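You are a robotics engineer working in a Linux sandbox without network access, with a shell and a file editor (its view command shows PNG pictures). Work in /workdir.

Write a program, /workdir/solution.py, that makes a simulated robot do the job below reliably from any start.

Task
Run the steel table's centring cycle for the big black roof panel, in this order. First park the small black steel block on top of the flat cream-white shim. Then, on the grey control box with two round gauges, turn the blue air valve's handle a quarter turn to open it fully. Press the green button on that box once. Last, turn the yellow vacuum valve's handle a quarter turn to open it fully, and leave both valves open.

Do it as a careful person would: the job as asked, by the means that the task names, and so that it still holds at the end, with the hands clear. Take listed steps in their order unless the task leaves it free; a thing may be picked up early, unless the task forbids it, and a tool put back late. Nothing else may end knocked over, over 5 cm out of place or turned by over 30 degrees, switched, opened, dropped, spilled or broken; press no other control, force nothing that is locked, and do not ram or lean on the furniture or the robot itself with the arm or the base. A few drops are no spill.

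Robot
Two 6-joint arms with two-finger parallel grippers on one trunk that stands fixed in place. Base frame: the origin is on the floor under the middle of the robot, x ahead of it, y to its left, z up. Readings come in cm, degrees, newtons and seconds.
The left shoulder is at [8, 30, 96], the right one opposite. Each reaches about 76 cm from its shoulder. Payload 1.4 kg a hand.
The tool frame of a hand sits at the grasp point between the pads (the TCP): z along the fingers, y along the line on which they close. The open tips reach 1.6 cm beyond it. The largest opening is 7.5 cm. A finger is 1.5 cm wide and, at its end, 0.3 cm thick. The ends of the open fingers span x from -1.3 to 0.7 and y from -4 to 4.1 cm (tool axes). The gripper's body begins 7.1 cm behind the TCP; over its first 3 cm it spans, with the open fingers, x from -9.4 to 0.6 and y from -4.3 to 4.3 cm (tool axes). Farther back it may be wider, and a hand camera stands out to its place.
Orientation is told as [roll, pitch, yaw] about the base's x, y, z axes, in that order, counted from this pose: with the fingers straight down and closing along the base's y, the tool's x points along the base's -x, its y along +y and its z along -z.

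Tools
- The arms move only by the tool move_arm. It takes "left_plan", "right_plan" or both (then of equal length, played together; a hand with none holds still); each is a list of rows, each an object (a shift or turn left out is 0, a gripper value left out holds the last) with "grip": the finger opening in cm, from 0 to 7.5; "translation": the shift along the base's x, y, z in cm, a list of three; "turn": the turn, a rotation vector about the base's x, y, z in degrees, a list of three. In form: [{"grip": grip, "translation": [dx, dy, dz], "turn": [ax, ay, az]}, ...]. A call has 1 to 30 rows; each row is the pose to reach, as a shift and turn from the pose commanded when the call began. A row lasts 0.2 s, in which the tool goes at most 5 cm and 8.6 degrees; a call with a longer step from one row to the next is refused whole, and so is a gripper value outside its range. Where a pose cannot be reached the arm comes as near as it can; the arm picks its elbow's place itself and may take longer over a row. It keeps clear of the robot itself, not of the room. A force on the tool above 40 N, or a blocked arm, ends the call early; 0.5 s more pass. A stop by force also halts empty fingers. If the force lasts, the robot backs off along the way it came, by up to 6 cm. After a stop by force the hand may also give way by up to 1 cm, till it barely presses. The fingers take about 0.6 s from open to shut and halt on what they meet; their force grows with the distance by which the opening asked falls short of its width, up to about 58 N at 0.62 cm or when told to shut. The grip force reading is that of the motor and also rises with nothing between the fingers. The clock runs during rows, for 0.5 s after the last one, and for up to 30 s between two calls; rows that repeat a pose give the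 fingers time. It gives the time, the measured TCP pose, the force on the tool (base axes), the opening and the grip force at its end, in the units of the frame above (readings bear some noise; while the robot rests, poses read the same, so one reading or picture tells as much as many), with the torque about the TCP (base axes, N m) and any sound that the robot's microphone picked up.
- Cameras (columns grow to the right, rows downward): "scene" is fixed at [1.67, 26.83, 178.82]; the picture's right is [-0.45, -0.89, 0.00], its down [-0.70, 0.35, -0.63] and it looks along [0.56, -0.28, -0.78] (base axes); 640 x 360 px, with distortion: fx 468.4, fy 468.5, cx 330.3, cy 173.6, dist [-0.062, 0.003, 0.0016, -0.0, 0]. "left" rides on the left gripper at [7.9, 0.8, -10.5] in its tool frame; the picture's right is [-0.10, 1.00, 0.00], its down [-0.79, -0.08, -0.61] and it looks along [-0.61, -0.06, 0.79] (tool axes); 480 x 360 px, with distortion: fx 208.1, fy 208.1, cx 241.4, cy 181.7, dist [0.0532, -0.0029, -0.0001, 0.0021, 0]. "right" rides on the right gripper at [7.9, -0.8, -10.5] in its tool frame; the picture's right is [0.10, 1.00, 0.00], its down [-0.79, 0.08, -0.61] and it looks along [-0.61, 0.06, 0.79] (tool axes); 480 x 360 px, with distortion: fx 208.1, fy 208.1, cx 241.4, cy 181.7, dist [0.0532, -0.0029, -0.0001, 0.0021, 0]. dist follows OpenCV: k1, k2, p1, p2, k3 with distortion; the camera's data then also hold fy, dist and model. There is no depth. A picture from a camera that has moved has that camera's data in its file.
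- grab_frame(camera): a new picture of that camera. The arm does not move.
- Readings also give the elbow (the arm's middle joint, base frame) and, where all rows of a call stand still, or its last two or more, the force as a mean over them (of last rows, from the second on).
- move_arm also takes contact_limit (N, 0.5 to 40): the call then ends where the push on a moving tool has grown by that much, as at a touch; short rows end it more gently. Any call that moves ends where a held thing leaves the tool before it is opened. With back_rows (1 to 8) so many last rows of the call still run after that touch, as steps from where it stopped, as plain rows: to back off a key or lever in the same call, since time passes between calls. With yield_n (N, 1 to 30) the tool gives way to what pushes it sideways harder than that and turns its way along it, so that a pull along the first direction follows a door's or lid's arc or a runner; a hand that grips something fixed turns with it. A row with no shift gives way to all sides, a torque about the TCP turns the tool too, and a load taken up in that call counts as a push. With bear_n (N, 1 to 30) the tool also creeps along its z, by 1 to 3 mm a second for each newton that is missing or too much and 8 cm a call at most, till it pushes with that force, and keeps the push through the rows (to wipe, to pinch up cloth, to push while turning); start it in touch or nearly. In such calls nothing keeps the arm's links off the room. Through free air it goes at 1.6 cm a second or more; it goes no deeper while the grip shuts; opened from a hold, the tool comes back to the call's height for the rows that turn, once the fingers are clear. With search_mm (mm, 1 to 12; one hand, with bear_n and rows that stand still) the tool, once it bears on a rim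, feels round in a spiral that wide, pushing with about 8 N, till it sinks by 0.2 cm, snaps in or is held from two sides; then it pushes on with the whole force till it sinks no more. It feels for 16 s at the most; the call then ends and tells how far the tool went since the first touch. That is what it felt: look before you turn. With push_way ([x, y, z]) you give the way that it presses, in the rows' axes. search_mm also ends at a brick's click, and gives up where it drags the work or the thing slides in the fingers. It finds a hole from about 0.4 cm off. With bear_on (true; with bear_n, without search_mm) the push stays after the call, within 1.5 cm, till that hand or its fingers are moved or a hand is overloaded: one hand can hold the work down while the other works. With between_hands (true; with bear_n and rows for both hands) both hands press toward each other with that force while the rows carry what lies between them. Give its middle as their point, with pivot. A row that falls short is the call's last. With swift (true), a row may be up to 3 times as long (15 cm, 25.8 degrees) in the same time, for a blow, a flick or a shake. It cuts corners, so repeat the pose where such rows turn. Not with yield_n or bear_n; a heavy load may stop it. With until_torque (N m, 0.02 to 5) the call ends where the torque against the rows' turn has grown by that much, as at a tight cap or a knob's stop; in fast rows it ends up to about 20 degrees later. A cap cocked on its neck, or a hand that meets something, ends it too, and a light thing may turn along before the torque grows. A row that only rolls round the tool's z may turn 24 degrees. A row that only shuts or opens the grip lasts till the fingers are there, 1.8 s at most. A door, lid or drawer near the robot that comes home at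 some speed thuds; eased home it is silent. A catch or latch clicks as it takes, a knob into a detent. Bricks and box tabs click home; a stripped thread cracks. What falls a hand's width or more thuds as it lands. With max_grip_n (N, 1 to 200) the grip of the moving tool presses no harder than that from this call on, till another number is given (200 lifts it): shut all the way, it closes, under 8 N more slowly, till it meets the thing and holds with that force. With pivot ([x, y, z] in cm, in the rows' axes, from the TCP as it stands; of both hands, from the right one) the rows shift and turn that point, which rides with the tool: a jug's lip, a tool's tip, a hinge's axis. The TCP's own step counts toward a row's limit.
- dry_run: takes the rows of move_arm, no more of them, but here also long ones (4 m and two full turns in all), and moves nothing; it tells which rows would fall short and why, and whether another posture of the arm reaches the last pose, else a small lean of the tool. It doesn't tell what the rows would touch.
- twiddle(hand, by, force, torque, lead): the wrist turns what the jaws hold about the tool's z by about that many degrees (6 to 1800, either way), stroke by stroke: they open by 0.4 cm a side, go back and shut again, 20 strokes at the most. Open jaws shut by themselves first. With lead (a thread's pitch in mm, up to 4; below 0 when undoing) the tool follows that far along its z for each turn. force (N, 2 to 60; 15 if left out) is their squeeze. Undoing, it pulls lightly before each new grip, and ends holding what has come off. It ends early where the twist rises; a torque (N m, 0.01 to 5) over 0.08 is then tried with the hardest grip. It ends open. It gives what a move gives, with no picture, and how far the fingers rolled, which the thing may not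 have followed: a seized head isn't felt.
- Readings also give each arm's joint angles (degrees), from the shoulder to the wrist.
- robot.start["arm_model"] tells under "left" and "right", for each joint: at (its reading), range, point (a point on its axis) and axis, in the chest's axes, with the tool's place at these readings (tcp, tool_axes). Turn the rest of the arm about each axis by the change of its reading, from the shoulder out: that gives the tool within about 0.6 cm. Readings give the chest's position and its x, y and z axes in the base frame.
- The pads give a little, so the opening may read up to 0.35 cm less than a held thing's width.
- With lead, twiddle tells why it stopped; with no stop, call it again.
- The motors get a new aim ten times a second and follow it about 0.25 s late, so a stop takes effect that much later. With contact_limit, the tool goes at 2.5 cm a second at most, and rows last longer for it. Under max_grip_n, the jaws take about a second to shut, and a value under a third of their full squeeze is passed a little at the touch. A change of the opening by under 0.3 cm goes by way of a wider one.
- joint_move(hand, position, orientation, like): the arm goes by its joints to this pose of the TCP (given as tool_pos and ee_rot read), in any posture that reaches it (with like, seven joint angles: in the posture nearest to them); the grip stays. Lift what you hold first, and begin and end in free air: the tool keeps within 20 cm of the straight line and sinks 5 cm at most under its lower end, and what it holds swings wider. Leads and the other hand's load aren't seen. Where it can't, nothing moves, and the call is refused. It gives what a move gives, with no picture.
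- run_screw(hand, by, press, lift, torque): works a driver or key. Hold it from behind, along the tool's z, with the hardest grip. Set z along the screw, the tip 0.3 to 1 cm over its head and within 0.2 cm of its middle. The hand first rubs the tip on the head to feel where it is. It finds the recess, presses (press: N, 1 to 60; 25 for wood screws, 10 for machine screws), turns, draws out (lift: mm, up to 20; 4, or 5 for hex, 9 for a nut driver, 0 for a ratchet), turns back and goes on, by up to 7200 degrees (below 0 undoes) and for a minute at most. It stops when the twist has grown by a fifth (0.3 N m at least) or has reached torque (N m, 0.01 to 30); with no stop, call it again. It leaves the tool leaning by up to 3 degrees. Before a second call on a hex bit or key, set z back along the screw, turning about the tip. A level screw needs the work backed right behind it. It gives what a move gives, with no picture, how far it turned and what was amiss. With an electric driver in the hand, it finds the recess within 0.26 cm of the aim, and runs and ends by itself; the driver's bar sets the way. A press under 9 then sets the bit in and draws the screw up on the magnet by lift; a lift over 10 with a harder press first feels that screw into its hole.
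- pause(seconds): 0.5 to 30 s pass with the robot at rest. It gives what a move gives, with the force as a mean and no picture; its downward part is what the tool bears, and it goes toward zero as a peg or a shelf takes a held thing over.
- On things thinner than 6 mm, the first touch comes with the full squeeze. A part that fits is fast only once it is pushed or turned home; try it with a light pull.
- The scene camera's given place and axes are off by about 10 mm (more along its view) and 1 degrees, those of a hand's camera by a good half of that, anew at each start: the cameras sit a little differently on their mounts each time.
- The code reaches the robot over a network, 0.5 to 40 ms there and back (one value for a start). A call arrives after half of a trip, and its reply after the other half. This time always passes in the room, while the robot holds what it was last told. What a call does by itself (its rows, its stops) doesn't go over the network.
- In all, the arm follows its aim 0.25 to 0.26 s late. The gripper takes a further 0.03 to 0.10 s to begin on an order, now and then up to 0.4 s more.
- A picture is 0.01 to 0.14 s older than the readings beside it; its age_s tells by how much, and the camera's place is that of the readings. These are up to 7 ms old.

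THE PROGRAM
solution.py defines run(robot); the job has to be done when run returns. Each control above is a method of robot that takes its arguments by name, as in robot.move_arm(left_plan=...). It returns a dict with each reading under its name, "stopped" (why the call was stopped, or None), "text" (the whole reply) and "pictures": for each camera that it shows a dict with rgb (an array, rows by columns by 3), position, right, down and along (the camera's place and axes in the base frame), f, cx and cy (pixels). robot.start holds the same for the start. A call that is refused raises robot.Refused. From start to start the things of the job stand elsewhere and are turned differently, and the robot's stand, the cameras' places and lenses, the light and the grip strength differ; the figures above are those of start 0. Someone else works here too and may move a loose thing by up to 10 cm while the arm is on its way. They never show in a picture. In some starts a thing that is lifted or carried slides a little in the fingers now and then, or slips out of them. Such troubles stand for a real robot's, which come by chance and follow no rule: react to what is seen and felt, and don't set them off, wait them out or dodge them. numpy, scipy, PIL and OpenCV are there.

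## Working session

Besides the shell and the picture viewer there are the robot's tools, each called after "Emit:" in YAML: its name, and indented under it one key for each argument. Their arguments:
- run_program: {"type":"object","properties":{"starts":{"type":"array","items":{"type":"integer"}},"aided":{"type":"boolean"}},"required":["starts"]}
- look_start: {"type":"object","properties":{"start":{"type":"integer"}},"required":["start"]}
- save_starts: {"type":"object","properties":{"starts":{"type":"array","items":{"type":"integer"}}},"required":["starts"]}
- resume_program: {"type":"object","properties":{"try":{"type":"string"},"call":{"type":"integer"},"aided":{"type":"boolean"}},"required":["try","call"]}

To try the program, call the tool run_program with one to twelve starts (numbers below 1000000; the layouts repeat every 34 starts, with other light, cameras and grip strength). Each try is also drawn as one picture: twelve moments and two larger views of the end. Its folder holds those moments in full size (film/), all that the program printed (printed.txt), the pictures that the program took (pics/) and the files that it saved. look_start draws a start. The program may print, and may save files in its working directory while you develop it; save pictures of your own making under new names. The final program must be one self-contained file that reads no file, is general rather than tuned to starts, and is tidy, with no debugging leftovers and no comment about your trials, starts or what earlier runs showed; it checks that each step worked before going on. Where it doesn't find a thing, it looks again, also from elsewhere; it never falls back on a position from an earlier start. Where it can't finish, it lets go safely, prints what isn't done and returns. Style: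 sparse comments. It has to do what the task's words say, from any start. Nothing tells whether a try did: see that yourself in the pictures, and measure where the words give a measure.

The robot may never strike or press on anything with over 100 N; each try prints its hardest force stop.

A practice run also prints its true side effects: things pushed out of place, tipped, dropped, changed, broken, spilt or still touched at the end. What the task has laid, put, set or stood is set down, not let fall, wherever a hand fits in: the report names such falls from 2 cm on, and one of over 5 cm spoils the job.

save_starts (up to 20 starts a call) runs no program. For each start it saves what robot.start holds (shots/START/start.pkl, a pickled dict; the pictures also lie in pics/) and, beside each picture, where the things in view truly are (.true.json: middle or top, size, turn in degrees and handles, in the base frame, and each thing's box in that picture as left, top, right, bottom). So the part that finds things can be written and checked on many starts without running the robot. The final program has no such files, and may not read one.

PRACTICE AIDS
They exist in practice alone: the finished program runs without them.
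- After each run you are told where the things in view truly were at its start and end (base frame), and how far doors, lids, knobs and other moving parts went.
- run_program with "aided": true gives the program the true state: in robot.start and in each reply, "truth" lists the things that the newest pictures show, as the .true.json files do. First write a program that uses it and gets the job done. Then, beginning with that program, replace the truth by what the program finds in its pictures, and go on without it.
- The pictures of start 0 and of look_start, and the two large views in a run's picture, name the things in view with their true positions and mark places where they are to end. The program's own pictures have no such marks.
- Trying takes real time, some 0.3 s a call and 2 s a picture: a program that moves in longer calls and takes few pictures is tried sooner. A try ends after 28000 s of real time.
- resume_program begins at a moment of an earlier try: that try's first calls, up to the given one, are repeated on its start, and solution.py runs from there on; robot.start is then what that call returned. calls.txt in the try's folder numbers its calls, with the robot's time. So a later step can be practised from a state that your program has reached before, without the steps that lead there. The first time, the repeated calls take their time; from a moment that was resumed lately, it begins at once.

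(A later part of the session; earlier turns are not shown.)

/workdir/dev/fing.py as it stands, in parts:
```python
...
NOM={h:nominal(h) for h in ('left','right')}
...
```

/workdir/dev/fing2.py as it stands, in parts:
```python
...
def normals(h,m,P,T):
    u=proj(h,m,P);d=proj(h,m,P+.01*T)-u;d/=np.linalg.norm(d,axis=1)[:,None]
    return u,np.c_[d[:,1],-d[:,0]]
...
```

View /workdir/v/a.png

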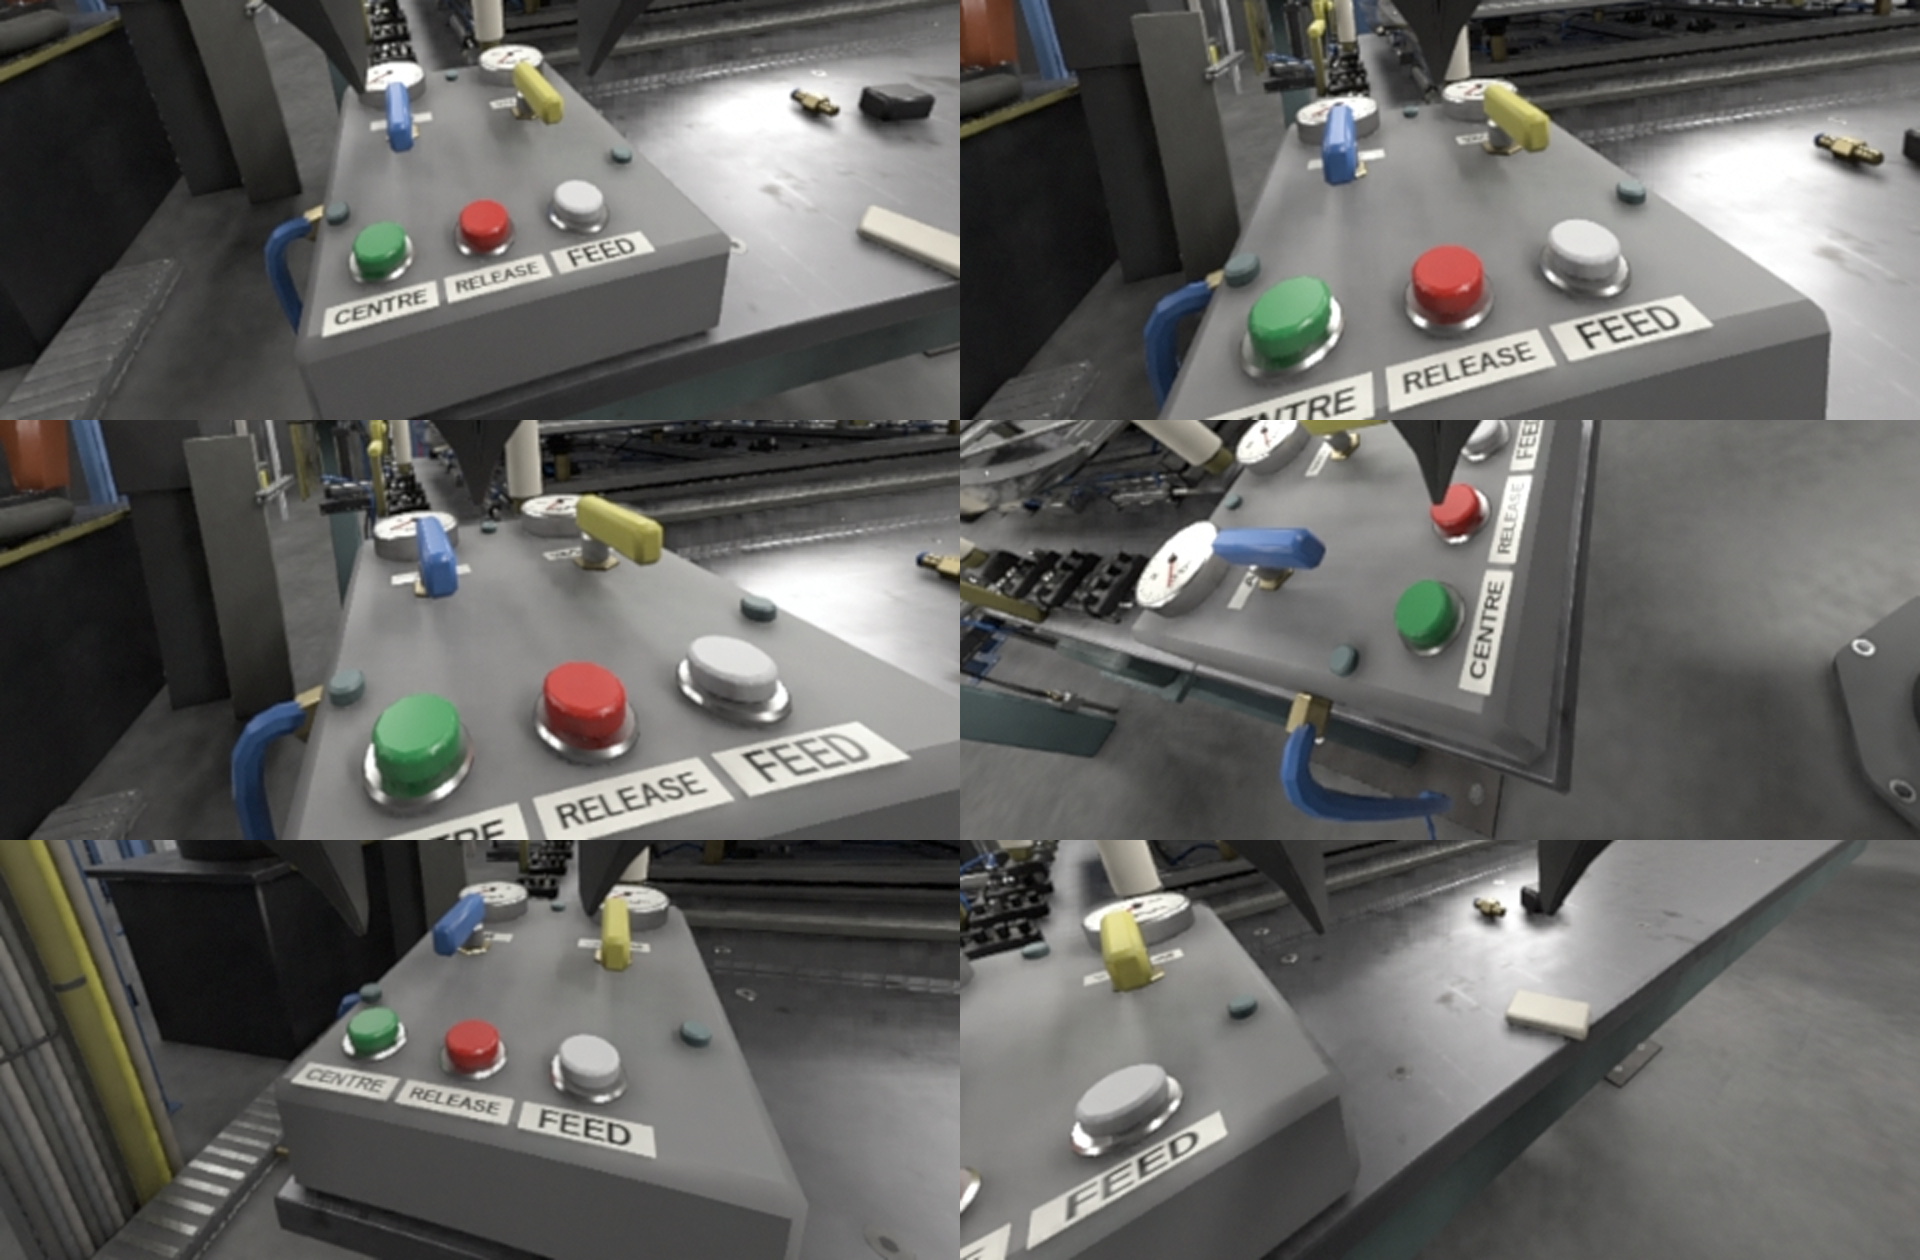

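```bash
cd /workdir; cat > dev/vis.py <<'E'
import itertools
from collections import namedtuple

import cv2
import numpy as np
from scipy.ndimage import gaussian_filter1d, map_coordinates, maximum_filter
from scipy.spatial.transform import Rotation

UP = np.array([0.0, 0.0, 1.0])


def turn(vector):
    return Rotation.from_rotvec(np.radians(vector)).as_matrix()


def turn_vector(matrix):
    return np.degrees(Rotation.from_matrix(matrix).as_rotvec())


def yawed(degrees):
    c, s = np.cos(np.radians(degrees)), np.sin(np.radians(degrees))
    return np.array([[c, -s, 0], [s, c, 0], [0, 0, 1]])


def bar(size, chamfer, centre=(0, 0, 0)):
    signs = np.array(list(itertools.product((-1, 1), repeat=3)))
    cuts = chamfer * (1 - np.eye(3))
    return np.vstack([signs * (np.array(size) / 2 - cut) for cut in cuts]) + centre


def ring(x, y, z, radius, count=20):
    a = np.linspace(0, 2 * np.pi, count, endpoint=False)
    return np.c_[x + radius * np.cos(a), y + radius * np.sin(a), np.full(count, z)]


def sample(image, uv):
    return map_coordinates(image, [uv[..., 1], uv[..., 0]], order=1, mode="nearest")


class View:
    def __init__(self, picture, place=None, axes=None):
        rgb = picture["rgb"].astype(np.float32)
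        grey = rgb.mean(2, keepdims=True)
        usable = (grey[..., 0] > 30) & (rgb.max(2) < 245)
        self.rgb = rgb / np.median((rgb / (grey + 1e-3))[usable], axis=0)
        self.lens = picture
        self.place = np.array(picture["position"], float) if place is None else place
        self.axes = np.array([picture[k] for k in ("right", "down", "along")], float).T if axes is None else axes
        self.pivot = self.place
        self.hidden = np.zeros(rgb.shape[:2], np.uint8)
        r, g, b = cv2.split(cv2.GaussianBlur(self.rgb, (0, 0), 0.6))
        light = 60 * np.log((r + g + b) / 3 + 15)
        self.channels = {"light": light, "dark": -light, "green": g - (r + b) / 2, "red": r - (g + b) / 2,
                         "blue": b - r, "yellow": (r + g) / 2 - b}

    def pixels(self, local):
        lens = self.lens
        depth = np.maximum(local[..., 2], 0.5)
        x, y = (np.clip(local[..., k] / depth, -2, 2) for k in (0, 1))
        k1, k2, p1, p2, k3 = lens.get("dist", np.zeros(5))
        r = x * x + y * y
        k = 1 + r * (k1 + r * (k2 + r * k3))
        u = x * k + 2 * p1 * x * y + p2 * (r + 2 * x * x)
        v = y * k + 2 * p2 * x * y + p1 * (r + 2 * y * y)
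        return np.stack([lens["f"] * u + lens["cx"], lens.get("fy", lens["f"]) * v + lens["cy"]], -1)

    def project(self, points, lean=None):
        if lean is not None:
            points = (points - self.pivot) @ turn(lean) + self.pivot
        return self.pixels((points - self.place) @ self.axes)

    def at_height(self, uv, z):
        lens = self.lens
        matrix = np.array([[lens["f"], 0, lens["cx"]], [0, lens.get("fy", lens["f"]), lens["cy"]], [0, 0, 1]])
        xy = cv2.undistortPoints(np.array([[uv]], float), matrix, np.array(lens.get("dist", np.zeros(5)), float))
        ray = self.axes @ np.append(xy[0, 0], 1)
        return self.place + ray * (z - self.place[2]) / min(ray[2], -1e-3)

    def shows(self, uv, margin=2):
        rows, columns = self.hidden.shape
        u, v = np.rint(uv[..., 0]).astype(int), np.rint(uv[..., 1]).astype(int)
        inside = (u >= margin) & (u < columns - margin) & (v >= margin) & (v < rows - margin)
        return inside & (self.hidden[v.clip(0, rows - 1), u.clip(0, columns - 1)] == 0)


def outline(uv, spacing=3.0):
    """Even samples on the convex outline: weights on the vertices, and outward normals."""
    first = cv2.convexHull(uv.astype(np.float32), returnPoints=False)[:, 0]
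    second = np.roll(first, -1)
    side = uv[second] - uv[first]
    length = np.linalg.norm(side, axis=1) + 1e-9
    ends = np.cumsum(length)
    count = int(np.clip(ends[-1] / spacing, 16, 48))
    along = (np.arange(count) + 0.5) * ends[-1] / count
    k = np.searchsorted(ends, along)
    share = (ends[k] - along) / length[k]
    weights = np.zeros((count, len(uv)))
    weights[np.arange(count), first[k]] += share
    weights[np.arange(count), second[k]] += 1 - share
    return weights, np.c_[side[k, 1], -side[k, 0]] / length[k, None]


def find_edges(image, uv, normals, reach, reverse=0.0):
    """Offset and strength of the best fall of the image along each normal."""
    steps = np.arange(-reach - 1, reach + 1.01, 0.25)
    profile = sample(image, uv[:, None] + steps[:, None] * normals[:, None])
    fall = -4 * gaussian_filter1d(profile, 2, axis=1, order=1, mode="nearest")
    fall = np.maximum(fall, -reverse * fall)
    peak = (fall == maximum_filter(fall, (1, 5))) & (np.abs(steps) <= reach)
    best = (np.sqrt(np.maximum(fall, 0)) * peak * np.exp(-0.7 * (steps / reach) ** 2)).argmax(1)
    rows = np.arange(len(uv))
    return steps[best], fall[rows, best] * peak[rows, best]


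def solve(residuals, x, prior, sigma, rounds=3):
    """Robust Gauss-Newton with a Gaussian prior."""
    for _ in range(rounds):
        r = residuals(x)
        jacobian = np.array([residuals(x + 1e-3 * e) - r for e in np.diag(sigma)]).T / 1e-3
        weighted = jacobian.T / (1 + (r / 1.5) ** 2)
        x = x - sigma * np.linalg.solve(weighted @ jacobian + np.eye(len(x)), weighted @ r + (x - prior) / sigma)
    return x
E
cat > dev/boxfit.py <<'E'
import sys,pickle;sys.path.insert(0,'dev')
from vis import *
import fing
np.set_printoptions(precision=2,suppress=True,linewidth=200)
R0=np.diag([-1.,1,-1])
q,M=pickle.load(open('dev/fing.pkl','rb'))
names='br bz0 bch hx0 hx1 hw hz0 hz1 hch gr gz lx0 lx1 lw'.split()
S0=np.array([1.1,96.35,.12,-5.6,.9,1.1,98.1,99.7,.25,2.9,97.9,-14.4,-12.8,2.35])
def parts(S):
    br,bz0,bch,hx0,hx1,hw,hz0,hz1,hch,gr,gz,lx0,lx1,lw=S
    P=[]
    for y,c in ((1.5,'green'),(-3.5,'red')):
        P.append((np.vstack([ring(-11,y,bz0,br),ring(-11,y,97.3-bch,br),ring(-11,y,97.3,br-bch)]),c))
    for y,c in ((0,'blue'),(-9.5,'yellow')):
        P.append((bar((hx1-hx0,hw,hz1-hz0),hch,((hx0+hx1)/2,y,(hz0+hz1)/2)),c))
    for y in (.5,-10.5): P.append((ring(7.5,y,gz,gr),'light'))
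    for y in (1.5,-3.5,-8.5): P.append((np.array([(lx0,y-lw,96.02),(lx1,y-lw,96.02),(lx1,y+lw,96.02),(lx0,y+lw,96.02)]),'light'))
    return P
def views(run,i):
    log=pickle.load(open(f'runs/{run}/log.pkl','rb'));out=[]
    for tag,r in log:
        if 'left_tool_pos' in r: last=r
        for h in ('left','right'):
            if h in r['pictures'] and tag!='start':
                t,R,_=fing.NOM[h];m=M[i,h];t=t+m[:3];R=turn(m[3:])@R
                Rt=Rotation.from_euler('xyz',last[h+'_ee_rot'],degrees=True).as_matrix()@R0;p=np.array(last[h+'_tool_pos'])
                v=View(r['pictures'][h],p+Rt@t,Rt@R);v.pivot=p;v.tag=tag;v.h=h;v.R=Rt;v.read=last;v.truth=r['truth'];v.start=i
                o=last[h+'_opening']/2
                for s in (1,-1):
                    F=np.array([(.8,o-.15,1.3),(.8,o+.3,1.3),(-1,o-.1,1.6),(.8,o+2.4,-4.5),(.8,o+2.4,-7),(-8,o,-7)])*[1,s,1]
                    cv2.fillConvexPoly(v.hidden,cv2.convexHull(v.project(p+F@Rt.T).astype(np.int32)),1)
                v.hidden=cv2.dilate(v.hidden,np.ones((5,5)))
                out.append(v)
    return out
def px(v,x,P): return v.project(P+[60.5,23.5,0]-x[:3],x[3:6])
sig=np.array([.7,.7,.7,2.5,2.5,2.5])
def measure(v,x,S,reach):
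    ms=[]
    for P,c in parts(S):
        uv=px(v,x,P);W,n=outline(uv);u=px(v,x,W@P)
        d,e=find_edges(v.channels[c],u,n,reach)
        w=np.clip(e/6,0,1)*v.shows(u)*v.shows(u+d[:,None]*n)
        ms.append((W,n,u+d[:,None]*n,w))
    return ms
def res(v,x,S,ms,noise=.6):
    P=np.vstack([m[0]@p[0] for m,p in zip(ms,parts(S))])
    return ((px(v,x,P)-np.vstack([m[2] for m in ms]))*np.vstack([m[1] for m in ms])).sum(1)*np.concatenate([m[3] for m in ms])/noise
def init(v):
    x0=np.r_[0,0,-.7,v.R[:,1]*3.];obs=[]
    for P,c in parts(S0)[:4]:
        n,lab,st,cen=cv2.connectedComponentsWithStats(((v.channels[c]>30)&(v.channels[c]>=np.max([v.channels[k] for k in('green','red','blue','yellow')],0))).astype(np.uint8))
        u=px(v,x0,P.mean(0));ok=[k for k in range(1,n) if st[k,4]>25 and np.linalg.norm(cen[k]-u)<45]
        if ok and v.shows(u,5): obs.append((P.mean(0),cen[min(ok,key=lambda k:np.linalg.norm(cen[k]-u))]))
    if len(obs)<3: return None
    P=np.array([o[0] for o in obs]);U=np.array([o[1] for o in obs])
    return solve(lambda x:(px(v,x,P)-U).ravel()/4,x0,x0,sig,6)
if __name__=='__main__':
    V=[v for i in (0,3,9) for v in views(f'006_start{i}',i) if v.h=='left']
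    X=[init(v) for v in V];V=[v for v,x in zip(V,X) if x is not None];X=[x for x in X if x is not None]
    S=S0.copy()
    for reach in (8,5,3):
        for k,v in enumerate(V):
            ms=measure(v,X[k],S,reach);X[k]=solve(lambda x:res(v,x,S,ms,reach/4),X[k],np.zeros(6),sig)
    for it,reach in enumerate((5,4,3,3,2,2,2)):
        MS=[measure(v,x,S,reach) for v,x in zip(V,X)]
        H=np.eye(len(S))/.3**2;g=(S-S0)/.3**2;keep=[]
        for v,x,ms in zip(V,X,MS):
            r=res(v,x,S,ms);w=1/(1+(r/1.5)**2)
            Jx=np.array([res(v,x+1e-3*e,S,ms)-r for e in np.eye(6)]).T/1e-3;Js=np.array([res(v,x,S+1e-3*e,ms)-r for e in np.eye(len(S))]).T/1e-3
            A=np.linalg.inv((Jx.T*w)@Jx+np.diag(sig**-2));B=(Jx.T*w)@Js;b=(Jx.T*w)@r+x/sig**2
            H+=(Js.T*w)@Js-B.T@A@B;g+=(Js.T*w)@r-B.T@A@b;keep.append((A,B,b,np.median(np.abs(r[r!=0]))*.6))
        dS=-np.linalg.solve(H,g);S=S+dS
        for k,(A,B,b,_) in enumerate(keep):
            X[k]=X[k]-A@(b+B@dS);X[k]=solve(lambda x:res(V[k],x,S,MS[k]),X[k],np.zeros(6),sig)
        print({n:round(float(s),2) for n,s in zip(names,S)},np.mean([k[3] for k in keep]))
    ims=[]
    for v,x in zip(V,X):
        print(v.start,v.tag,v.pivot,'dp',x[:3],'dr',x[3:],'tool',v.R.T@x[3:],np.array(v.read['left_joint angles']))
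        im=cv2.resize(np.clip(v.rgb[:200,:,::-1],0,255).astype(np.uint8),None,fx=2,fy=2,interpolation=cv2.INTER_CUBIC)
        for P,c in parts(S):
            for u in px(v,x,outline(px(v,x,P))[0]@P): cv2.circle(im,tuple(int(a) for a in (u+.5)*2),1,(255,0,255))
        ims.append(im)
    cv2.imwrite('v/a.png',np.vstack([np.hstack(ims[k:k+2]) for k in (0,4,8)]))
E
time python3 dev/boxfit.py
```

```text
{'br': 1.15, 'bz0': 96.44, 'bch': 0.16, 'hx0': -5.43, 'hx1': 1.12, 'hw': 1.37, 'hz0': 97.92, 'hz1': 99.78, 'hch': 0.31, 'gr': 3.0, 'gz': 97.71, 'lx0': -14.21, 'lx1': -12.89, 'lw': 2.32} 1.0463119483652192
{'br': 1.16, 'bz0': 96.49, 'bch': 0.16, 'hx0': -5.39, 'hx1': 1.06, 'hw': 1.41, 'hz0': 97.89, 'hz1': 99.81, 'hch': 0.31, 'gr': 3.03, 'gz': 97.66, 'lx0': -14.17, 'lx1': -12.89, 'lw': 2.32} 0.3258254606712783
{'br': 1.17, 'bz0': 96.51, 'bch': 0.16, 'hx0': -5.38, 'hx1': 1.04, 'hw': 1.42, 'hz0': 97.88, 'hz1': 99.81, 'hch': 0.31, 'gr': 3.04, 'gz': 97.64, 'lx0': -14.15, 'lx1': -12.88, 'lw': 2.32} 0.2566106836883693
{'br': 1.17, 'bz0': 96.52, 'bch': 0.16, 'hx0': -5.38, 'hx1': 1.04, 'hw': 1.42, 'hz0': 97.88, 'hz1': 99.81, 'hch': 0.31, 'gr': 3.05, 'gz': 97.64, 'lx0': -14.15, 'lx1': -12.88, 'lw': 2.32} 0.25641025638983106
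{'br': 1.17, 'bz0': 96.52, 'bch': 0.16, 'hx0': -5.38, 'hx1': 1.04, 'hw': 1.42, 'hz0': 97.88, 'hz1': 99.81, 'hch': 0.31, 'gr': 3.06, 'gz': 97.63, 'lx0': -14.15, 'lx1': -12.88, 'lw': 2.32} 0.2499999999894376
{'br': 1.17, 'bz0': 96.52, 'bch': 0.16, 'hx0': -5.38, 'hx1': 1.04, 'hw': 1.42, 'hz0': 97.88, 'hz1': 99.81, 'hch': 0.31, 'gr': 3.06, 'gz': 97.63, 'lx0': -14.15, 'lx1': -12.88, 'lw': 2.32} 0.25641025638628645
{'br': 1.17, 'bz0': 96.52, 'bch': 0.16, 'hx0': -5.38, 'hx1': 1.04, 'hw': 1.42, 'hz0': 97.88, 'hz1': 99.81, 'hch': 0.31, 'gr': 3.06, 'gz': 97.62, 'lx0': -14.15, 'lx1': -12.88, 'lw': 2.32} 0.2564102563857151
0 L0 [ 39.77  22.39 112.77] dp [-0.01  0.6  -0.58] dr [ 1.29  4.17 -1.69] tool [0.54 4.33 1.7 ] [13.3  0.2  0.  74.1 69.8 92.1  2.8]
0 L1 [ 45.91  19.9  107.52] dp [-0.06  0.66 -0.71] dr [ 1.41  4.14 -1.66] tool [0.39 4.33 1.73] [14.8 11.7  0.  73.5 60.6 92.5  3.8]
0 L2 [ 46.16  19.9  107.95] dp [-0.06  0.6  -0.72] dr [ 1.48  4.19 -1.65] tool [0.35 4.38 1.77] [14.8 11.8  0.  72.7 60.5 92.9  4. ]
0 L3 [ 46.21  19.91 108.11] dp [-0.07  0.59 -0.74] dr [ 1.43  4.07 -1.68] tool [0.39 4.26 1.78] [14.8 11.9  0.  72.3 60.7 92.8  4. ]
0 L4 [ 49.92  19.86 105.65] dp [-0.03  0.42 -1.12] dr [ 1.78  4.18 -1.71] tool [0.47 4.42 1.95] [13.7  9.9  0.  85.  40.9 92.8  2.6]
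0 L5 [ 51.81  22.08 104.94] dp [-0.05  0.35 -1.07] dr [ 1.58  4.19 -1.65] tool [0.58 4.41 1.76] [ 9.8 11.6  0.  85.4 37.3 90.   0.1]
0 L6 [ 47.39  22.19 103.17] dp [ 0.01  0.6  -0.78] dr [ 1.17  4.24 -1.57] tool [2.66 3.53 1.5 ] [ 14.2  10.3   0.   86.2  49.1  92.1 -26.5]
0 L7 [ 46.97  21.86 104.03] dp [-0.17  0.3  -0.85] dr [ 0.95  4.11 -1.89] tool [-1.26  4.1   1.71] [ 8.2  9.6  0.  85.1 50.7 89.5 27.5]
0 L8 [ 46.91  22.07 103.17] dp [ 0.13  0.59 -0.7 ] dr [ 1.4   4.4  -1.64] tool [3.96 2.   2.08] [ 19.2  12.4   0.   84.   55.5  98.8 -51.8]
0 L9 [ 47.13  22.08 102.86] dp [-0.25  0.16 -0.71] dr [ 0.56  4.01 -1.85] tool [-3.1   2.94  1.24] [ 3.  12.5  0.  84.5 55.  82.3 54.1]
0 L10 [ 46.84  18.03 105.5 ] dp [-0.11  0.69 -0.67] dr [ 1.84  4.46 -1.38] tool [-1.9   3.59  2.95] [ 21.4  17.4   0.   70.3  63.8 111.8  36.2]
0 L11 [ 47.04  17.76 105.09] dp [-0.01  0.47 -0.68] dr [ 1.11  3.5  -1.74] tool [2.39 3.25 0.49] [ 12.5  16.1   0.   73.4  59.5  72.6 -27.6]
0 L14 [ 39.98  21.52 106.86] dp [-0.13  0.43 -0.53] dr [ 1.19  4.17 -1.87] tool [0.51 4.31 1.84] [14.5  2.8  0.  83.3 65.2 92.1  4.1]
3 L0 [ 39.7   22.11 112.26] dp [-0.07  0.26 -0.32] dr [1.75 2.41 2.22] tool [-2.38  2.66 -1.03] [13.8 -0.3  0.  75.9 68.6 92.2  3.4]
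3 L1 [ 45.83  20.19 107.95] dp [-0.07  0.2  -0.43] dr [1.93 2.4  2.27] tool [-2.5   2.7  -1.05] [14.4 11.8  0.  72.4 61.6 92.5  3.6]
3 L2 [ 46.04  20.   108.08] dp [-0.05  0.19 -0.45] dr [1.93 2.33 2.31] tool [-2.54  2.64 -1.05] [14.7 12.   0.  72.1 61.2 92.7  3.7]
3 L3 [ 46.22  19.86 108.07] dp [-0.05  0.24 -0.47] dr [1.82 2.3  2.17] tool [-2.39  2.58 -0.97] [14.8 11.9  0.  72.3 60.6 92.8  4. ]
3 L4 [ 50.14  19.71 105.51] dp [-0.13 -0.03 -0.76] dr [1.39 2.59 2.07] tool [-2.11  2.79 -0.83] [13.8 10.   0.  85.3 39.9 92.7  2.9]
3 L5 [ 51.86  22.37 104.64] dp [-0.11 -0.07 -0.69] dr [1.26 2.78 2.32] tool [-2.19  2.96 -1.06] [ 9.5 11.6  0.  86.  36.7 90.  -0.2]
3 L6 [ 47.18  21.79 103.12] dp [-0.16  0.25 -0.47] dr [1.71 2.36 2.21] tool [-0.69  3.41 -1.15] [ 14.8  10.5   0.   85.9  49.8  92.2 -25.8]
3 L7 [ 47.1   22.09 104.46] dp [-0.07 -0.09 -0.64] dr [1.87 2.61 1.83] tool [-3.32  1.48 -0.67] [ 8.   9.8  0.  84.  51.5 89.7 27.5]
3 L8 [ 46.91  21.91 102.84] dp [-0.11  0.31 -0.31] dr [2.22 1.9  2.09] tool [ 0.71  3.43 -0.76] [ 19.4  12.4   0.   84.8  54.8  98.6 -52.1]
3 L9 [ 46.97  22.06 103.09] dp [-0.04 -0.05 -0.6 ] dr [1.81 2.75 1.77] tool [-3.54 -0.27 -1.17] [ 3.1 12.6  0.  83.5 56.3 82.7 54.3]
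3 L10 [ 46.85  18.23 105.43] dp [ 0.02  0.22 -0.29] dr [1.92 1.32 1.9 ] tool [-2.94  0.54 -0.27] [ 20.9  16.9   0.   71.3  62.9 111.   35.7]
3 L11 [ 46.97  17.87 105.09] dp [-0.13  0.08 -0.62] dr [2.56 2.73 2.13] tool [-1.11  3.77 -1.76] [ 12.4  15.6   0.   74.2  59.   72.5 -27.8]
3 L14 [ 40.    21.42 107.27] dp [-0.05  0.16 -0.37] dr [2.11 2.18 1.85] tool [-2.39  2.52 -0.76] [14.9  2.3  0.  83.  65.  92.5  4.1]
9 L0 [ 39.94  22.21 112.3 ] dp [-0.21  0.08  0.32] dr [ 1.86 -0.64 -1.96] tool [-0.43 -0.3   2.72] [13.5  0.2  0.  75.2 68.8 92.   3.2]
9 L1 [ 45.66  20.15 107.97] dp [-0.19  0.06  0.25] dr [ 1.92 -0.55 -1.9 ] tool [-0.57 -0.21  2.69] [14.7 11.3  0.  73.  61.4 92.7  3.7]
9 L2 [ 45.98  19.92 107.95] dp [-0.2   0.08  0.24] dr [ 1.87 -0.58 -2.03] tool [-0.45 -0.24  2.77] [14.8 11.7  0.  72.6 61.  92.7  3.7]
9 L3 [ 46.08  19.94 108.  ] dp [-0.18  0.05  0.25] dr [ 1.87 -0.54 -1.98] tool [-0.45 -0.21  2.73] [14.8 11.8  0.  72.5 60.8 92.8  4. ]
9 L4 [ 50.28  19.56 105.58] dp [-0.27 -0.09  0.18] dr [ 2.09 -0.6  -1.98] tool [-0.15 -0.22  2.93] [14.  10.5  0.  84.6 40.2 92.7  2.8]
9 L5 [ 51.87  22.25 105.22] dp [-0.27 -0.05  0.2 ] dr [ 2.18 -0.49 -1.81] tool [-0.23 -0.13  2.86] [ 9.7 11.1  0.  85.6 36.8 90.4  0.1]
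9 L6 [ 47.37  21.99 102.84] dp [-0.09  0.05  0.22] dr [ 1.71 -0.39 -2.  ] tool [-0.32  0.1   2.64] [ 14.4  10.8   0.   86.3  49.   92.  -25.9]
9 L7 [ 47.09  21.85 104.2 ] dp [-0.27  0.02  0.12] dr [ 1.77 -0.55 -2.33] tool [-0.03 -0.32  2.96] [ 8.2  9.7  0.  84.7 50.8 89.5 27.5]
9 L8 [ 46.81  22.23 102.93] dp [-0.01 -0.08  0.27] dr [ 1.63 -0.21 -2.19] tool [-0.31  0.26  2.7 ] [ 19.1  12.1   0.   85.   55.1  98.9 -52.4]
9 L9 [ 46.97  21.88 102.9 ] dp [-0.39 -0.14  0.09] dr [ 1.7  -0.75 -2.34] tool [-0.05 -0.53  2.94] [ 3.4 12.4  0.  84.4 55.5 82.6 54.6]
9 L10 [ 46.84  18.13 105.49] dp [-0.25 -0.02  0.18] dr [ 1.66  0.14 -1.97] tool [-0.16 -0.39  2.55] [ 21.1  16.9   0.   71.2  63.  111.4  36.2]
9 L11 [ 46.95  17.84 104.95] dp [-0.05 -0.07  0.15] dr [ 1.61 -1.53 -2.18] tool [-0.57  0.02  3.06] [ 12.7  15.8   0.   74.1  59.2  73.  -28.1]
9 L14 [ 40.1   21.68 106.96] dp [-0.18 -0.08  0.23] dr [ 1.61 -0.52 -2.39] tool [-0.31 -0.24  2.9 ] [14.3  2.9  0.  82.9 65.2 92.2  3.5]
real	0m44.200s
user	0m36.458s
sys	0m2.304s
```

View /workdir/v/a.png

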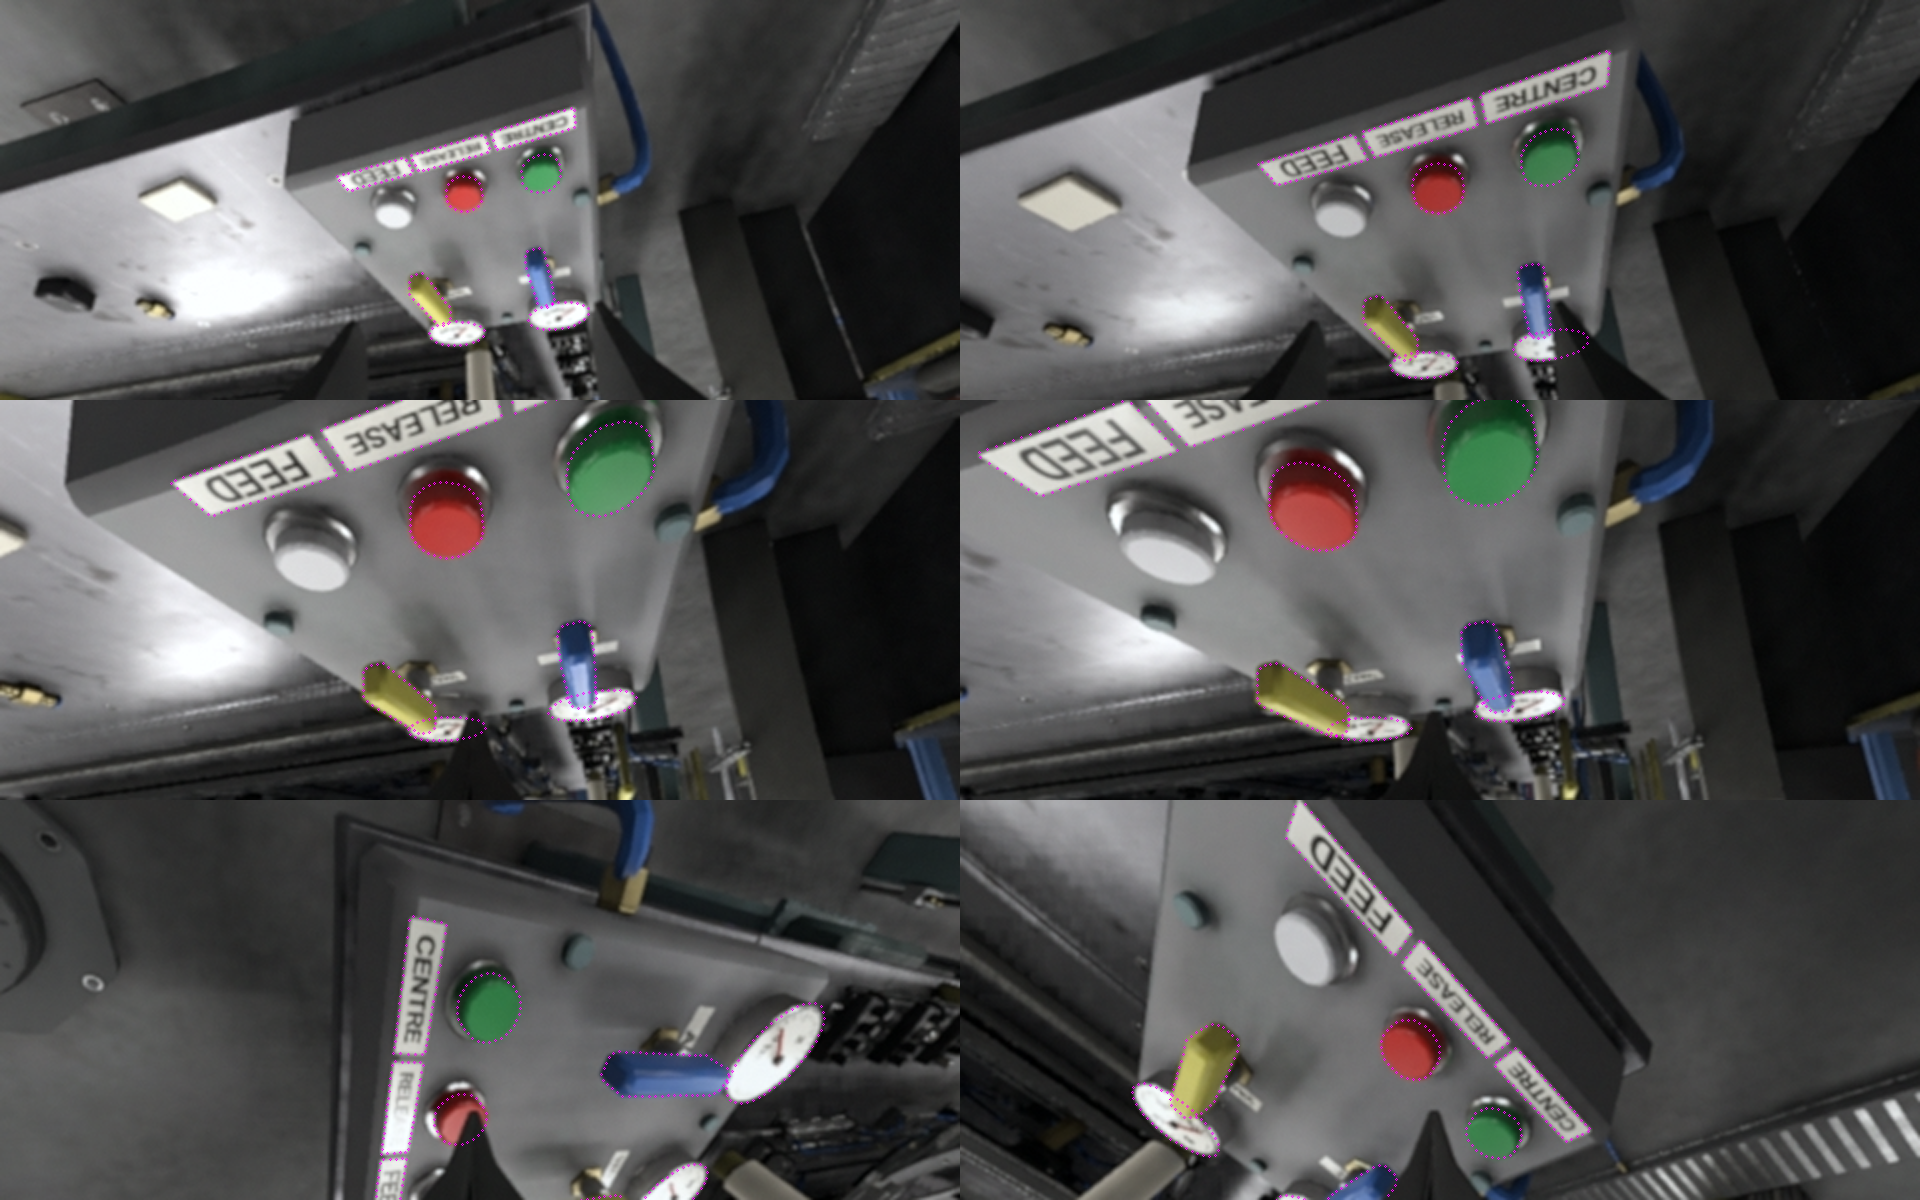

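```bash
cd /workdir; cat > dev/spy.py <<'E'


import pickle as _pickle, time as _time
class _Spy:
    def __init__(s, robot):
        s._r = robot; s.start = robot.start; s.Refused = robot.Refused; s.log = [('start', {}, robot.start)]
    def __getattr__(s, name):
        def call(**kw):
            r = getattr(s._r, name)(**kw)
            s.log.append((name, kw, {k: v for k, v in r.items()}))
            return r
        return call
_run = run
def run(robot):
    np.set_printoptions(precision=2, suppress=True, linewidth=200)
    spy = _Spy(robot)
    try:
        _run(spy)
    finally:
        _pickle.dump(spy.log, open('log.pkl', 'wb'))
E
cat > dev/exp2.py <<'E'


FINGERS_DOWN = np.diag([-1.0, 1.0, -1.0])
def hand_axes(heading, tilt):
    return yawed(heading) @ turn([0, -tilt, 0]) @ FINGERS_DOWN
FINGER_EDGES = [((0.79, 0.15, 1.2), (0.79, 0.62, -1.34), 6), ((0.79, 0.62, -1.34), (0.79, 1.89, -4.4), 8),
                ((-2.63, 0.03, -1.01), (-4.54, 0.14, -3.3), 8), ((0.79, -0.12, 0), (0.79, 0.24, -5), 6),
                ((0.79, 0.08, 1.2), (0.79, 0.18, 1.2), 3)]
def box_parts(air,vac):
    P=[]
    for y,c in ((1.5,'green'),(-3.5,'red')):
        P.append((np.vstack([ring(-11,y,96.52,1.17),ring(-11,y,97.14,1.17),ring(-11,y,97.3,1.01)]),c))
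    for y,c,a in ((0,'blue',air),(-9.5,'yellow',vac)):
        P.append((bar((6.42,1.42,1.93),.31,(-2.17,0,98.85))@yawed(a).T+[0,y,0],c))
    for y in (.5,-10.5): P.append((ring(7.5,y,97.62,3.06),'light'))
    for y in (1.5,-3.5,-8.5): P.append((np.array([(x,y+d,96.02) for x in(-14.15,-12.88) for d in (-2.32,2.32)]),'light'))
    return P
class Arm:
    def __init__(s,robot,side,mount):
        s.robot=robot;s.side=side;s.r=robot.start;s.aim=s.pos;s.aimR=s.R
        p=robot.start['pictures'][side];v=View(p)
        s.nt=s.R.T@(v.place-s.pos);s.nR=s.R.T@v.axes;s.mount=np.array(mount)
    pos=property(lambda s:np.array(s.r[s.side+'_tool_pos']))
    R=property(lambda s:Rotation.from_euler('xyz',s.r[s.side+'_ee_rot'],degrees=True).as_matrix()@FINGERS_DOWN)
    def move(s,p,R=None,grip=None,step=3,tag=''):
        R=s.aimR if R is None else R;d=p-s.aim;w=turn_vector(R@s.aimR.T)
        n=int(max(1,np.ceil(np.linalg.norm(d)/step),np.ceil(np.linalg.norm(w)/7)))
        rows=[{'translation':(d*k/n).tolist(),'turn':(w*k/n).tolist()} for k in range(1,n+1)]
        if grip is not None: rows[0]['grip']=grip
        s.r=s.robot.move_arm(**{s.side+'_plan':rows});s.aim=np.array(p,float);s.aimR=R
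        ex={k:v for k,v in s.r.items() if 'sound' in k or 'heard' in k}
        tr={t['name'][:5]:t.get('now') for t in s.r.get('truth',[]) if 'now' in t}
        print(tag,'pos',s.pos,'lag',s.aim-s.pos,turn_vector(s.aimR@s.R.T),'F',s.r[s.side+'_force'],s.r['stopped'] or '',ex or '',[l for l in s.r['text'].split('\n') if not l.startswith(('left','right','chest'))])
    def settle(s,p,tol=.12):
        for k in range(6):
            e=p-s.pos
            if np.abs(e).max()<tol: break
            s.move(s.aim+e,tag=' settle')
    def look(s):
        r=s.robot.grab_frame(camera=s.side);p=r['pictures'][s.side];v=View(p)
        print('   truth',{t['name'][:5]:t.get('now') for t in r.get('truth',[]) if 'now' in t})
        R=v.axes@s.nR.T;t=v.place-R@s.nt
        v.place=t+R@(s.nt+s.mount[:3]);v.axes=R@turn(s.mount[3:])@s.nR;v.pivot=t
        o=s.r[s.side+'_opening']/2
        for g in (1,-1):
            F=np.array([(.8,o-.15,1.3),(.8,o+.3,1.3),(-1,o-.1,1.6),(.8,o+2.4,-4.5),(.8,o+2.4,-7),(-8,o,-7)])*[1,g,1]
            cv2.fillConvexPoly(v.hidden,cv2.convexHull(v.project(t+F@R.T).astype(np.int32)),1)
        return v
def fitbox(v,x0,sig,reaches):
    x=x0.copy()
    def px(x,Ws=None):
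        P=[p for p,c in box_parts(*x[7:9])]
        if Ws: P=[np.vstack([W@p for W,p in zip(Ws,P)])]
        return [v.project(p@yawed(x[3]).T+x[:3],x[4:7]) for p in P]
    for reach in reaches:
        Ws=[];N=[];U=[];Wt=[]
        for uv,(p,c) in zip(px(x),box_parts(0,0)):
            W,n=outline(uv);u=W@uv;d,e=find_edges(v.channels[c],u,n,reach)
            Ws.append(W);N.append(n);U.append(u+d[:,None]*n);Wt.append(np.clip(e/6,0,1)*v.shows(u))
        N=np.vstack(N);U=np.vstack(U);Wt=np.concatenate(Wt)
        x=solve(lambda x:((px(x,Ws)[0]-U)*N).sum(1)*Wt/(reach/3),x,x0,sig)
    print('   box',x);return x
def run(robot):
    L=Arm(robot,'left',MOUNT);Rr=Arm(robot,'right',np.zeros(6))
    L.move(np.array([30,30,104.]),hand_axes(0,25),grip=0);Rr.move(np.array([32,-30,104.]),hand_axes(0,25))
    L.move(np.array([48,23,106.]),hand_axes(-10,38))
    sig=np.array([.6,.6,.6,.1,1,1,1,5,5])
    x=fitbox(L.look(),np.r_[60.5,23,.8,0,1.4,4.2,-1.7,0,0],sig,(12,8,5,3,2))
    EDGE=np.array([-1.3,0,1.2]);TIP=np.array([.35,0,1.45])
    def valve(k,y):
        nonlocal x
        R=hand_axes(-10,40);off=R@EDGE;off[2]=(R@TIP)[2]
        def arc(a,z):
            a=np.radians(a);return x[:3]+[0,y,z]+3.7*np.array([-np.cos(a),-np.sin(a),0])-off
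        L.move(arc(-35,101.5),R);L.settle(arc(-35,101.5),.25)
        x=fitbox(L.look(),x,sig,(8,5,3,2))
        L.move(L.aim+arc(-35,97.8)-L.pos,step=1.5);L.settle(arc(-35,97.8),.25)
        for j in range(13):
            d=L.pos+off-x[:3]-[0,y,0];a=np.degrees(np.arctan2(-d[1],-d[0]))
            print('angle',round(a,1),'radius',np.hypot(d[0],d[1]).round(2),'z',d[2].round(2))
            L.move(L.aim+arc(a+12,97.8)-L.pos,step=.5,tag='push')
            if j%3==0 or j>8: L.look()
        L.move(L.pos+[-1.2,0,0],tag='back');L.move(arc(55,103),tag='up');L.move(np.array([48,21,106.]))
        x[7+k]=85;x=fitbox(L.look(),x,sig,(12,8,5,3,2))
    robot.grab_frame(camera='scene')
    valve(0,0)
    robot.grab_frame(camera='scene')
    R=hand_axes(-5,25)
    btn=lambda z:x[:3]+[-11,1.5,z]-R@TIP
    L.move(btn(100.5),R);x=fitbox(L.look(),x,sig,(12,8,5,3,2))
    L.move(L.aim+btn(98.5)-L.pos);L.settle(btn(98.5));x=fitbox(L.look(),x,sig,(5,3,2));L.settle(btn(98.2))
    for j in range(10):
        e=btn(0)-L.pos;L.move(L.aim+[e[0]*.5,e[1]*.5,-.4],tag='press');print('tip z',(L.pos+R@TIP-x[:3])[2].round(2));L.look()
    L.move(btn(101),tag='up');L.look()
    for j in range(3):
        robot.grab_frame(camera='scene');print(robot.pause(seconds=1)['text'][-200:])
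    L.move(np.array([48,21,106.]),hand_axes(-10,38));x=fitbox(L.look(),x,sig,(12,8,5,3,2))
    valve(1,-9.5)
    robot.grab_frame(camera='scene')
E
(cat dev/vis.py; python3 -c "
import pickle;q,M=pickle.load(open('dev/fing.pkl','rb'));print('MOUNT=',M[0,'left'].round(3).tolist())"; cat dev/exp2.py dev/spy.py) > solution.py
```

```text
(no output)
```

Emit:
run_program:
  starts: [0]
  aided: true

```text
start 0: the program ran to its end; ended at 77 s after 112 calls; force stops 0; side effects: none; picture: runs/007_start0/film.png
truly, at the start (base frame, cm): setting block middle [56.4, -26.9, 91.2], turned 161.0 degrees; nylon shim middle [49.6, -4.5, 90.4], turned 96.0 degrees; air valve middle [58.6, 23.5, 98.7], turned to 0.0 degrees (shut 0.0, open 90.0); green centre button middle [49.5, 25.0, 96.9], slid to -0.0 (shut 0.0, open 0.4); vacuum valve middle [58.6, 14.0, 98.7], turned to 0.0 degrees (shut 0.0, open 90.0); red release button middle [49.5, 20.0, 96.9], slid to -0.0 (shut 0.0, open 0.4); brass air union middle [62.0, -22.5, 90.9], turned 0.0 degrees; white feed button middle [49.5, 15.0, 96.9], slid to -0.0 (shut 0.0, open 0.4); centring pusher middle [79.7, -32.3, 94.3], slid to 0.0 (shut 0.0, open 4.5)
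truly, at the end (base frame, cm): setting block middle [56.4, -26.9, 91.2], turned 161.0 degrees; nylon shim middle [49.6, -4.5, 90.4], turned 96.0 degrees; air valve middle [60.5, 21.6, 98.7], turned to 89.5 degrees (shut 0.0, open 90.0); green centre button middle [49.5, 25.0, 96.9], slid to -0.0 (shut 0.0, open 0.4); vacuum valve middle [60.3, 12.2, 98.7], turned to 84.7 degrees (shut 0.0, open 90.0); red release button middle [49.5, 20.0, 96.9], slid to -0.0 (shut 0.0, open 0.4); white feed button middle [49.5, 15.0, 96.9], slid to -0.0 (shut 0.0, open 0.4); gauge needle middle [67.7, 23.2, 98.0], turned to 247.5 degrees (shut 0.0, open 270.0); brass air union middle [62.0, -22.5, 90.9], turned 0.0 degrees
truly, parts that move: air valve turns from 0 (shut) to 90 (open) degrees: 0 at the start, 0 to 89.5 on the way, 89.5 at the end; green centre button slides from 0 (shut) to 4 (open) mm: -0 at the start, -0 to 4 on the way, -0 at the end; vacuum valve turns from 0 (shut) to 90 (open) degrees: 0 at the start, 0 to 84.7 on the way, 84.7 at the end; red release button slides from 0 (shut) to 4 (open) mm: -0 at the start, -0 to -0 on the way, -0 at the end; white feed button slides from 0 (shut) to 4 (open) mm: -0 at the start, -0 to -0 on the way, -0 at the end; centring pusher slides from 0 (shut) to 45 (open) mm: 0 at the start, 0 to 0 on the way, 0 at the end; gauge needle turns from 0 (shut) to 270 (open) degrees: 0 at the start, 0 to 247.5 on the way, 247.5 at the end; gauge needle turns from 0 (shut) to 270 (open) degrees: 0 at the start, 0 to 247 on the way, 247 at the end
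6
push pos [ 55.01  14.36 100.41] lag [-0.1  -0.84  0.79] [-1.31 -0.78 -0.95] F [-1.9, 3.2, -3.5]   ['clock: 62.6']
angle -10.6 radius 3.81 z 98.0
push pos [ 54.89  14.11 100.65] lag [ 0.07 -1.39  0.35] [-1.85 -0.69 -1.4 ] F [-3.7, 4.5, -2.4]   ['clock: 63.6']
   truth {'air v': 89.5, 'green': -0.0, 'vacuu': 2.9, 'white': -0.0, 'red r': -0.0}
angle -6.6 radius 3.89 z 98.24
push pos [ 54.89  14.03 100.64] lag [ 0.26 -2.1  -0.08] [-2.6  -0.56 -2.14] F [-5.4, 4.7, -1.7]   ['clock: 64.6']
angle -5.5 radius 3.89 z 98.23
push pos [ 54.87  13.49 100.61] lag [ 0.47 -2.35 -0.48] [-3.08 -0.57 -2.31] F [-6.3, 6.3, -0.1]   ['clock: 65.6']
angle 2.5 radius 3.89 z 98.2
push pos [ 55.03  12.46 100.59] lag [ 0.62 -2.08 -0.85] [-2.78 -0.62 -1.86] F [-3.2, 5.0, 2.0]   ['clock: 66.5']
   truth {'air v': 89.5, 'vacuu': 24.3, 'white': -0.0, 'red r': -0.0}
angle 17.9 radius 3.92 z 98.18
push pos [ 55.55  11.35 100.54] lag [ 0.62 -1.61 -1.18] [-2.23 -0.21 -1.39] F [-8.3, 5.1, 1.2]   ['clock: 67.6']
angle 35.8 radius 3.95 z 98.13
push pos [ 56.27  10.52 100.51] lag [ 0.62 -1.21 -1.48] [-1.4   0.45 -1.02] F [-8.6, 6.3, 1.2]   ['clock: 68.5']
angle 51.6 radius 4.01 z 98.1
push pos [57.43  9.67 98.78] lag [ 0.3  -0.53 -0.05] [-0.86 -0.46 -0.34] F [-6.0, 4.1, -2.3]   ['clock: 69.5']
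   truth {'air v': 89.5, 'vacuu': 81.0, 'white': -0.0, 'red r': -0.0}
angle 71.6 radius 4.21 z 96.37
push pos [57.78  9.67 99.68] lag [ 0.87 -0.22  0.48] [-0.76 -1.59 -0.18] F [-8.6, 3.3, -3.6]   ['clock: 70.9']
   truth {'air v': 89.5, 'vacuu': 83.3, 'white': -0.0, 'red r': -0.0}
angle 76.2 radius 4.11 z 97.27
push pos [57.87  9.73 99.74] lag [1.64 0.01 0.95] [-0.99 -3.68  0.35] F [-14.5, 4.7, -5.4]   ['clock: 72.1']
   truth {'air v': 89.5, 'vacuu': 83.4, 'white': -0.0, 'red r': -0.0}
angle 77.3 radius 4.03 z 97.33
push pos [ 58.65   9.48 101.6 ] lag [ 1.7   0.5  -0.44] [ 0.18 -2.06  0.84] F [-13.6, 3.6, -4.1]   ['clock: 73.2']
   truth {'air v': 89.5, 'vacuu': 83.9, 'white': -0.0, 'gauge': 179.8, 'red r': -0.0}
back pos [ 57.27   9.72 100.23] lag [ 0.18 -0.24  1.37] [-0.58 -1.93  0.01] F [12.0, -3.7, 4.0]   ['clock: 74.0']
up pos [ 56.45  10.46 105.64] lag [ 0.19  0.17 -0.23] [ 0.31  0.45 -0.11] F [-11.9, 3.5, -6.1]   ['clock: 75.0']
 pos [ 48.16  21.01 105.41] lag [-0.16 -0.01  0.59] [-0.23 -0.87 -0.36] F [6.4, -2.6, 4.0]   ['clock: 76.5']
   truth {'air v': 89.5, 'green': -0.0, 'vacuu': 84.7, 'red r': -0.0, 'white': -0.0, 'gauge': 247.5}
   box [60.64 23.02  0.95  0.    1.52  4.3  -1.76 91.53 82.9 ]
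```

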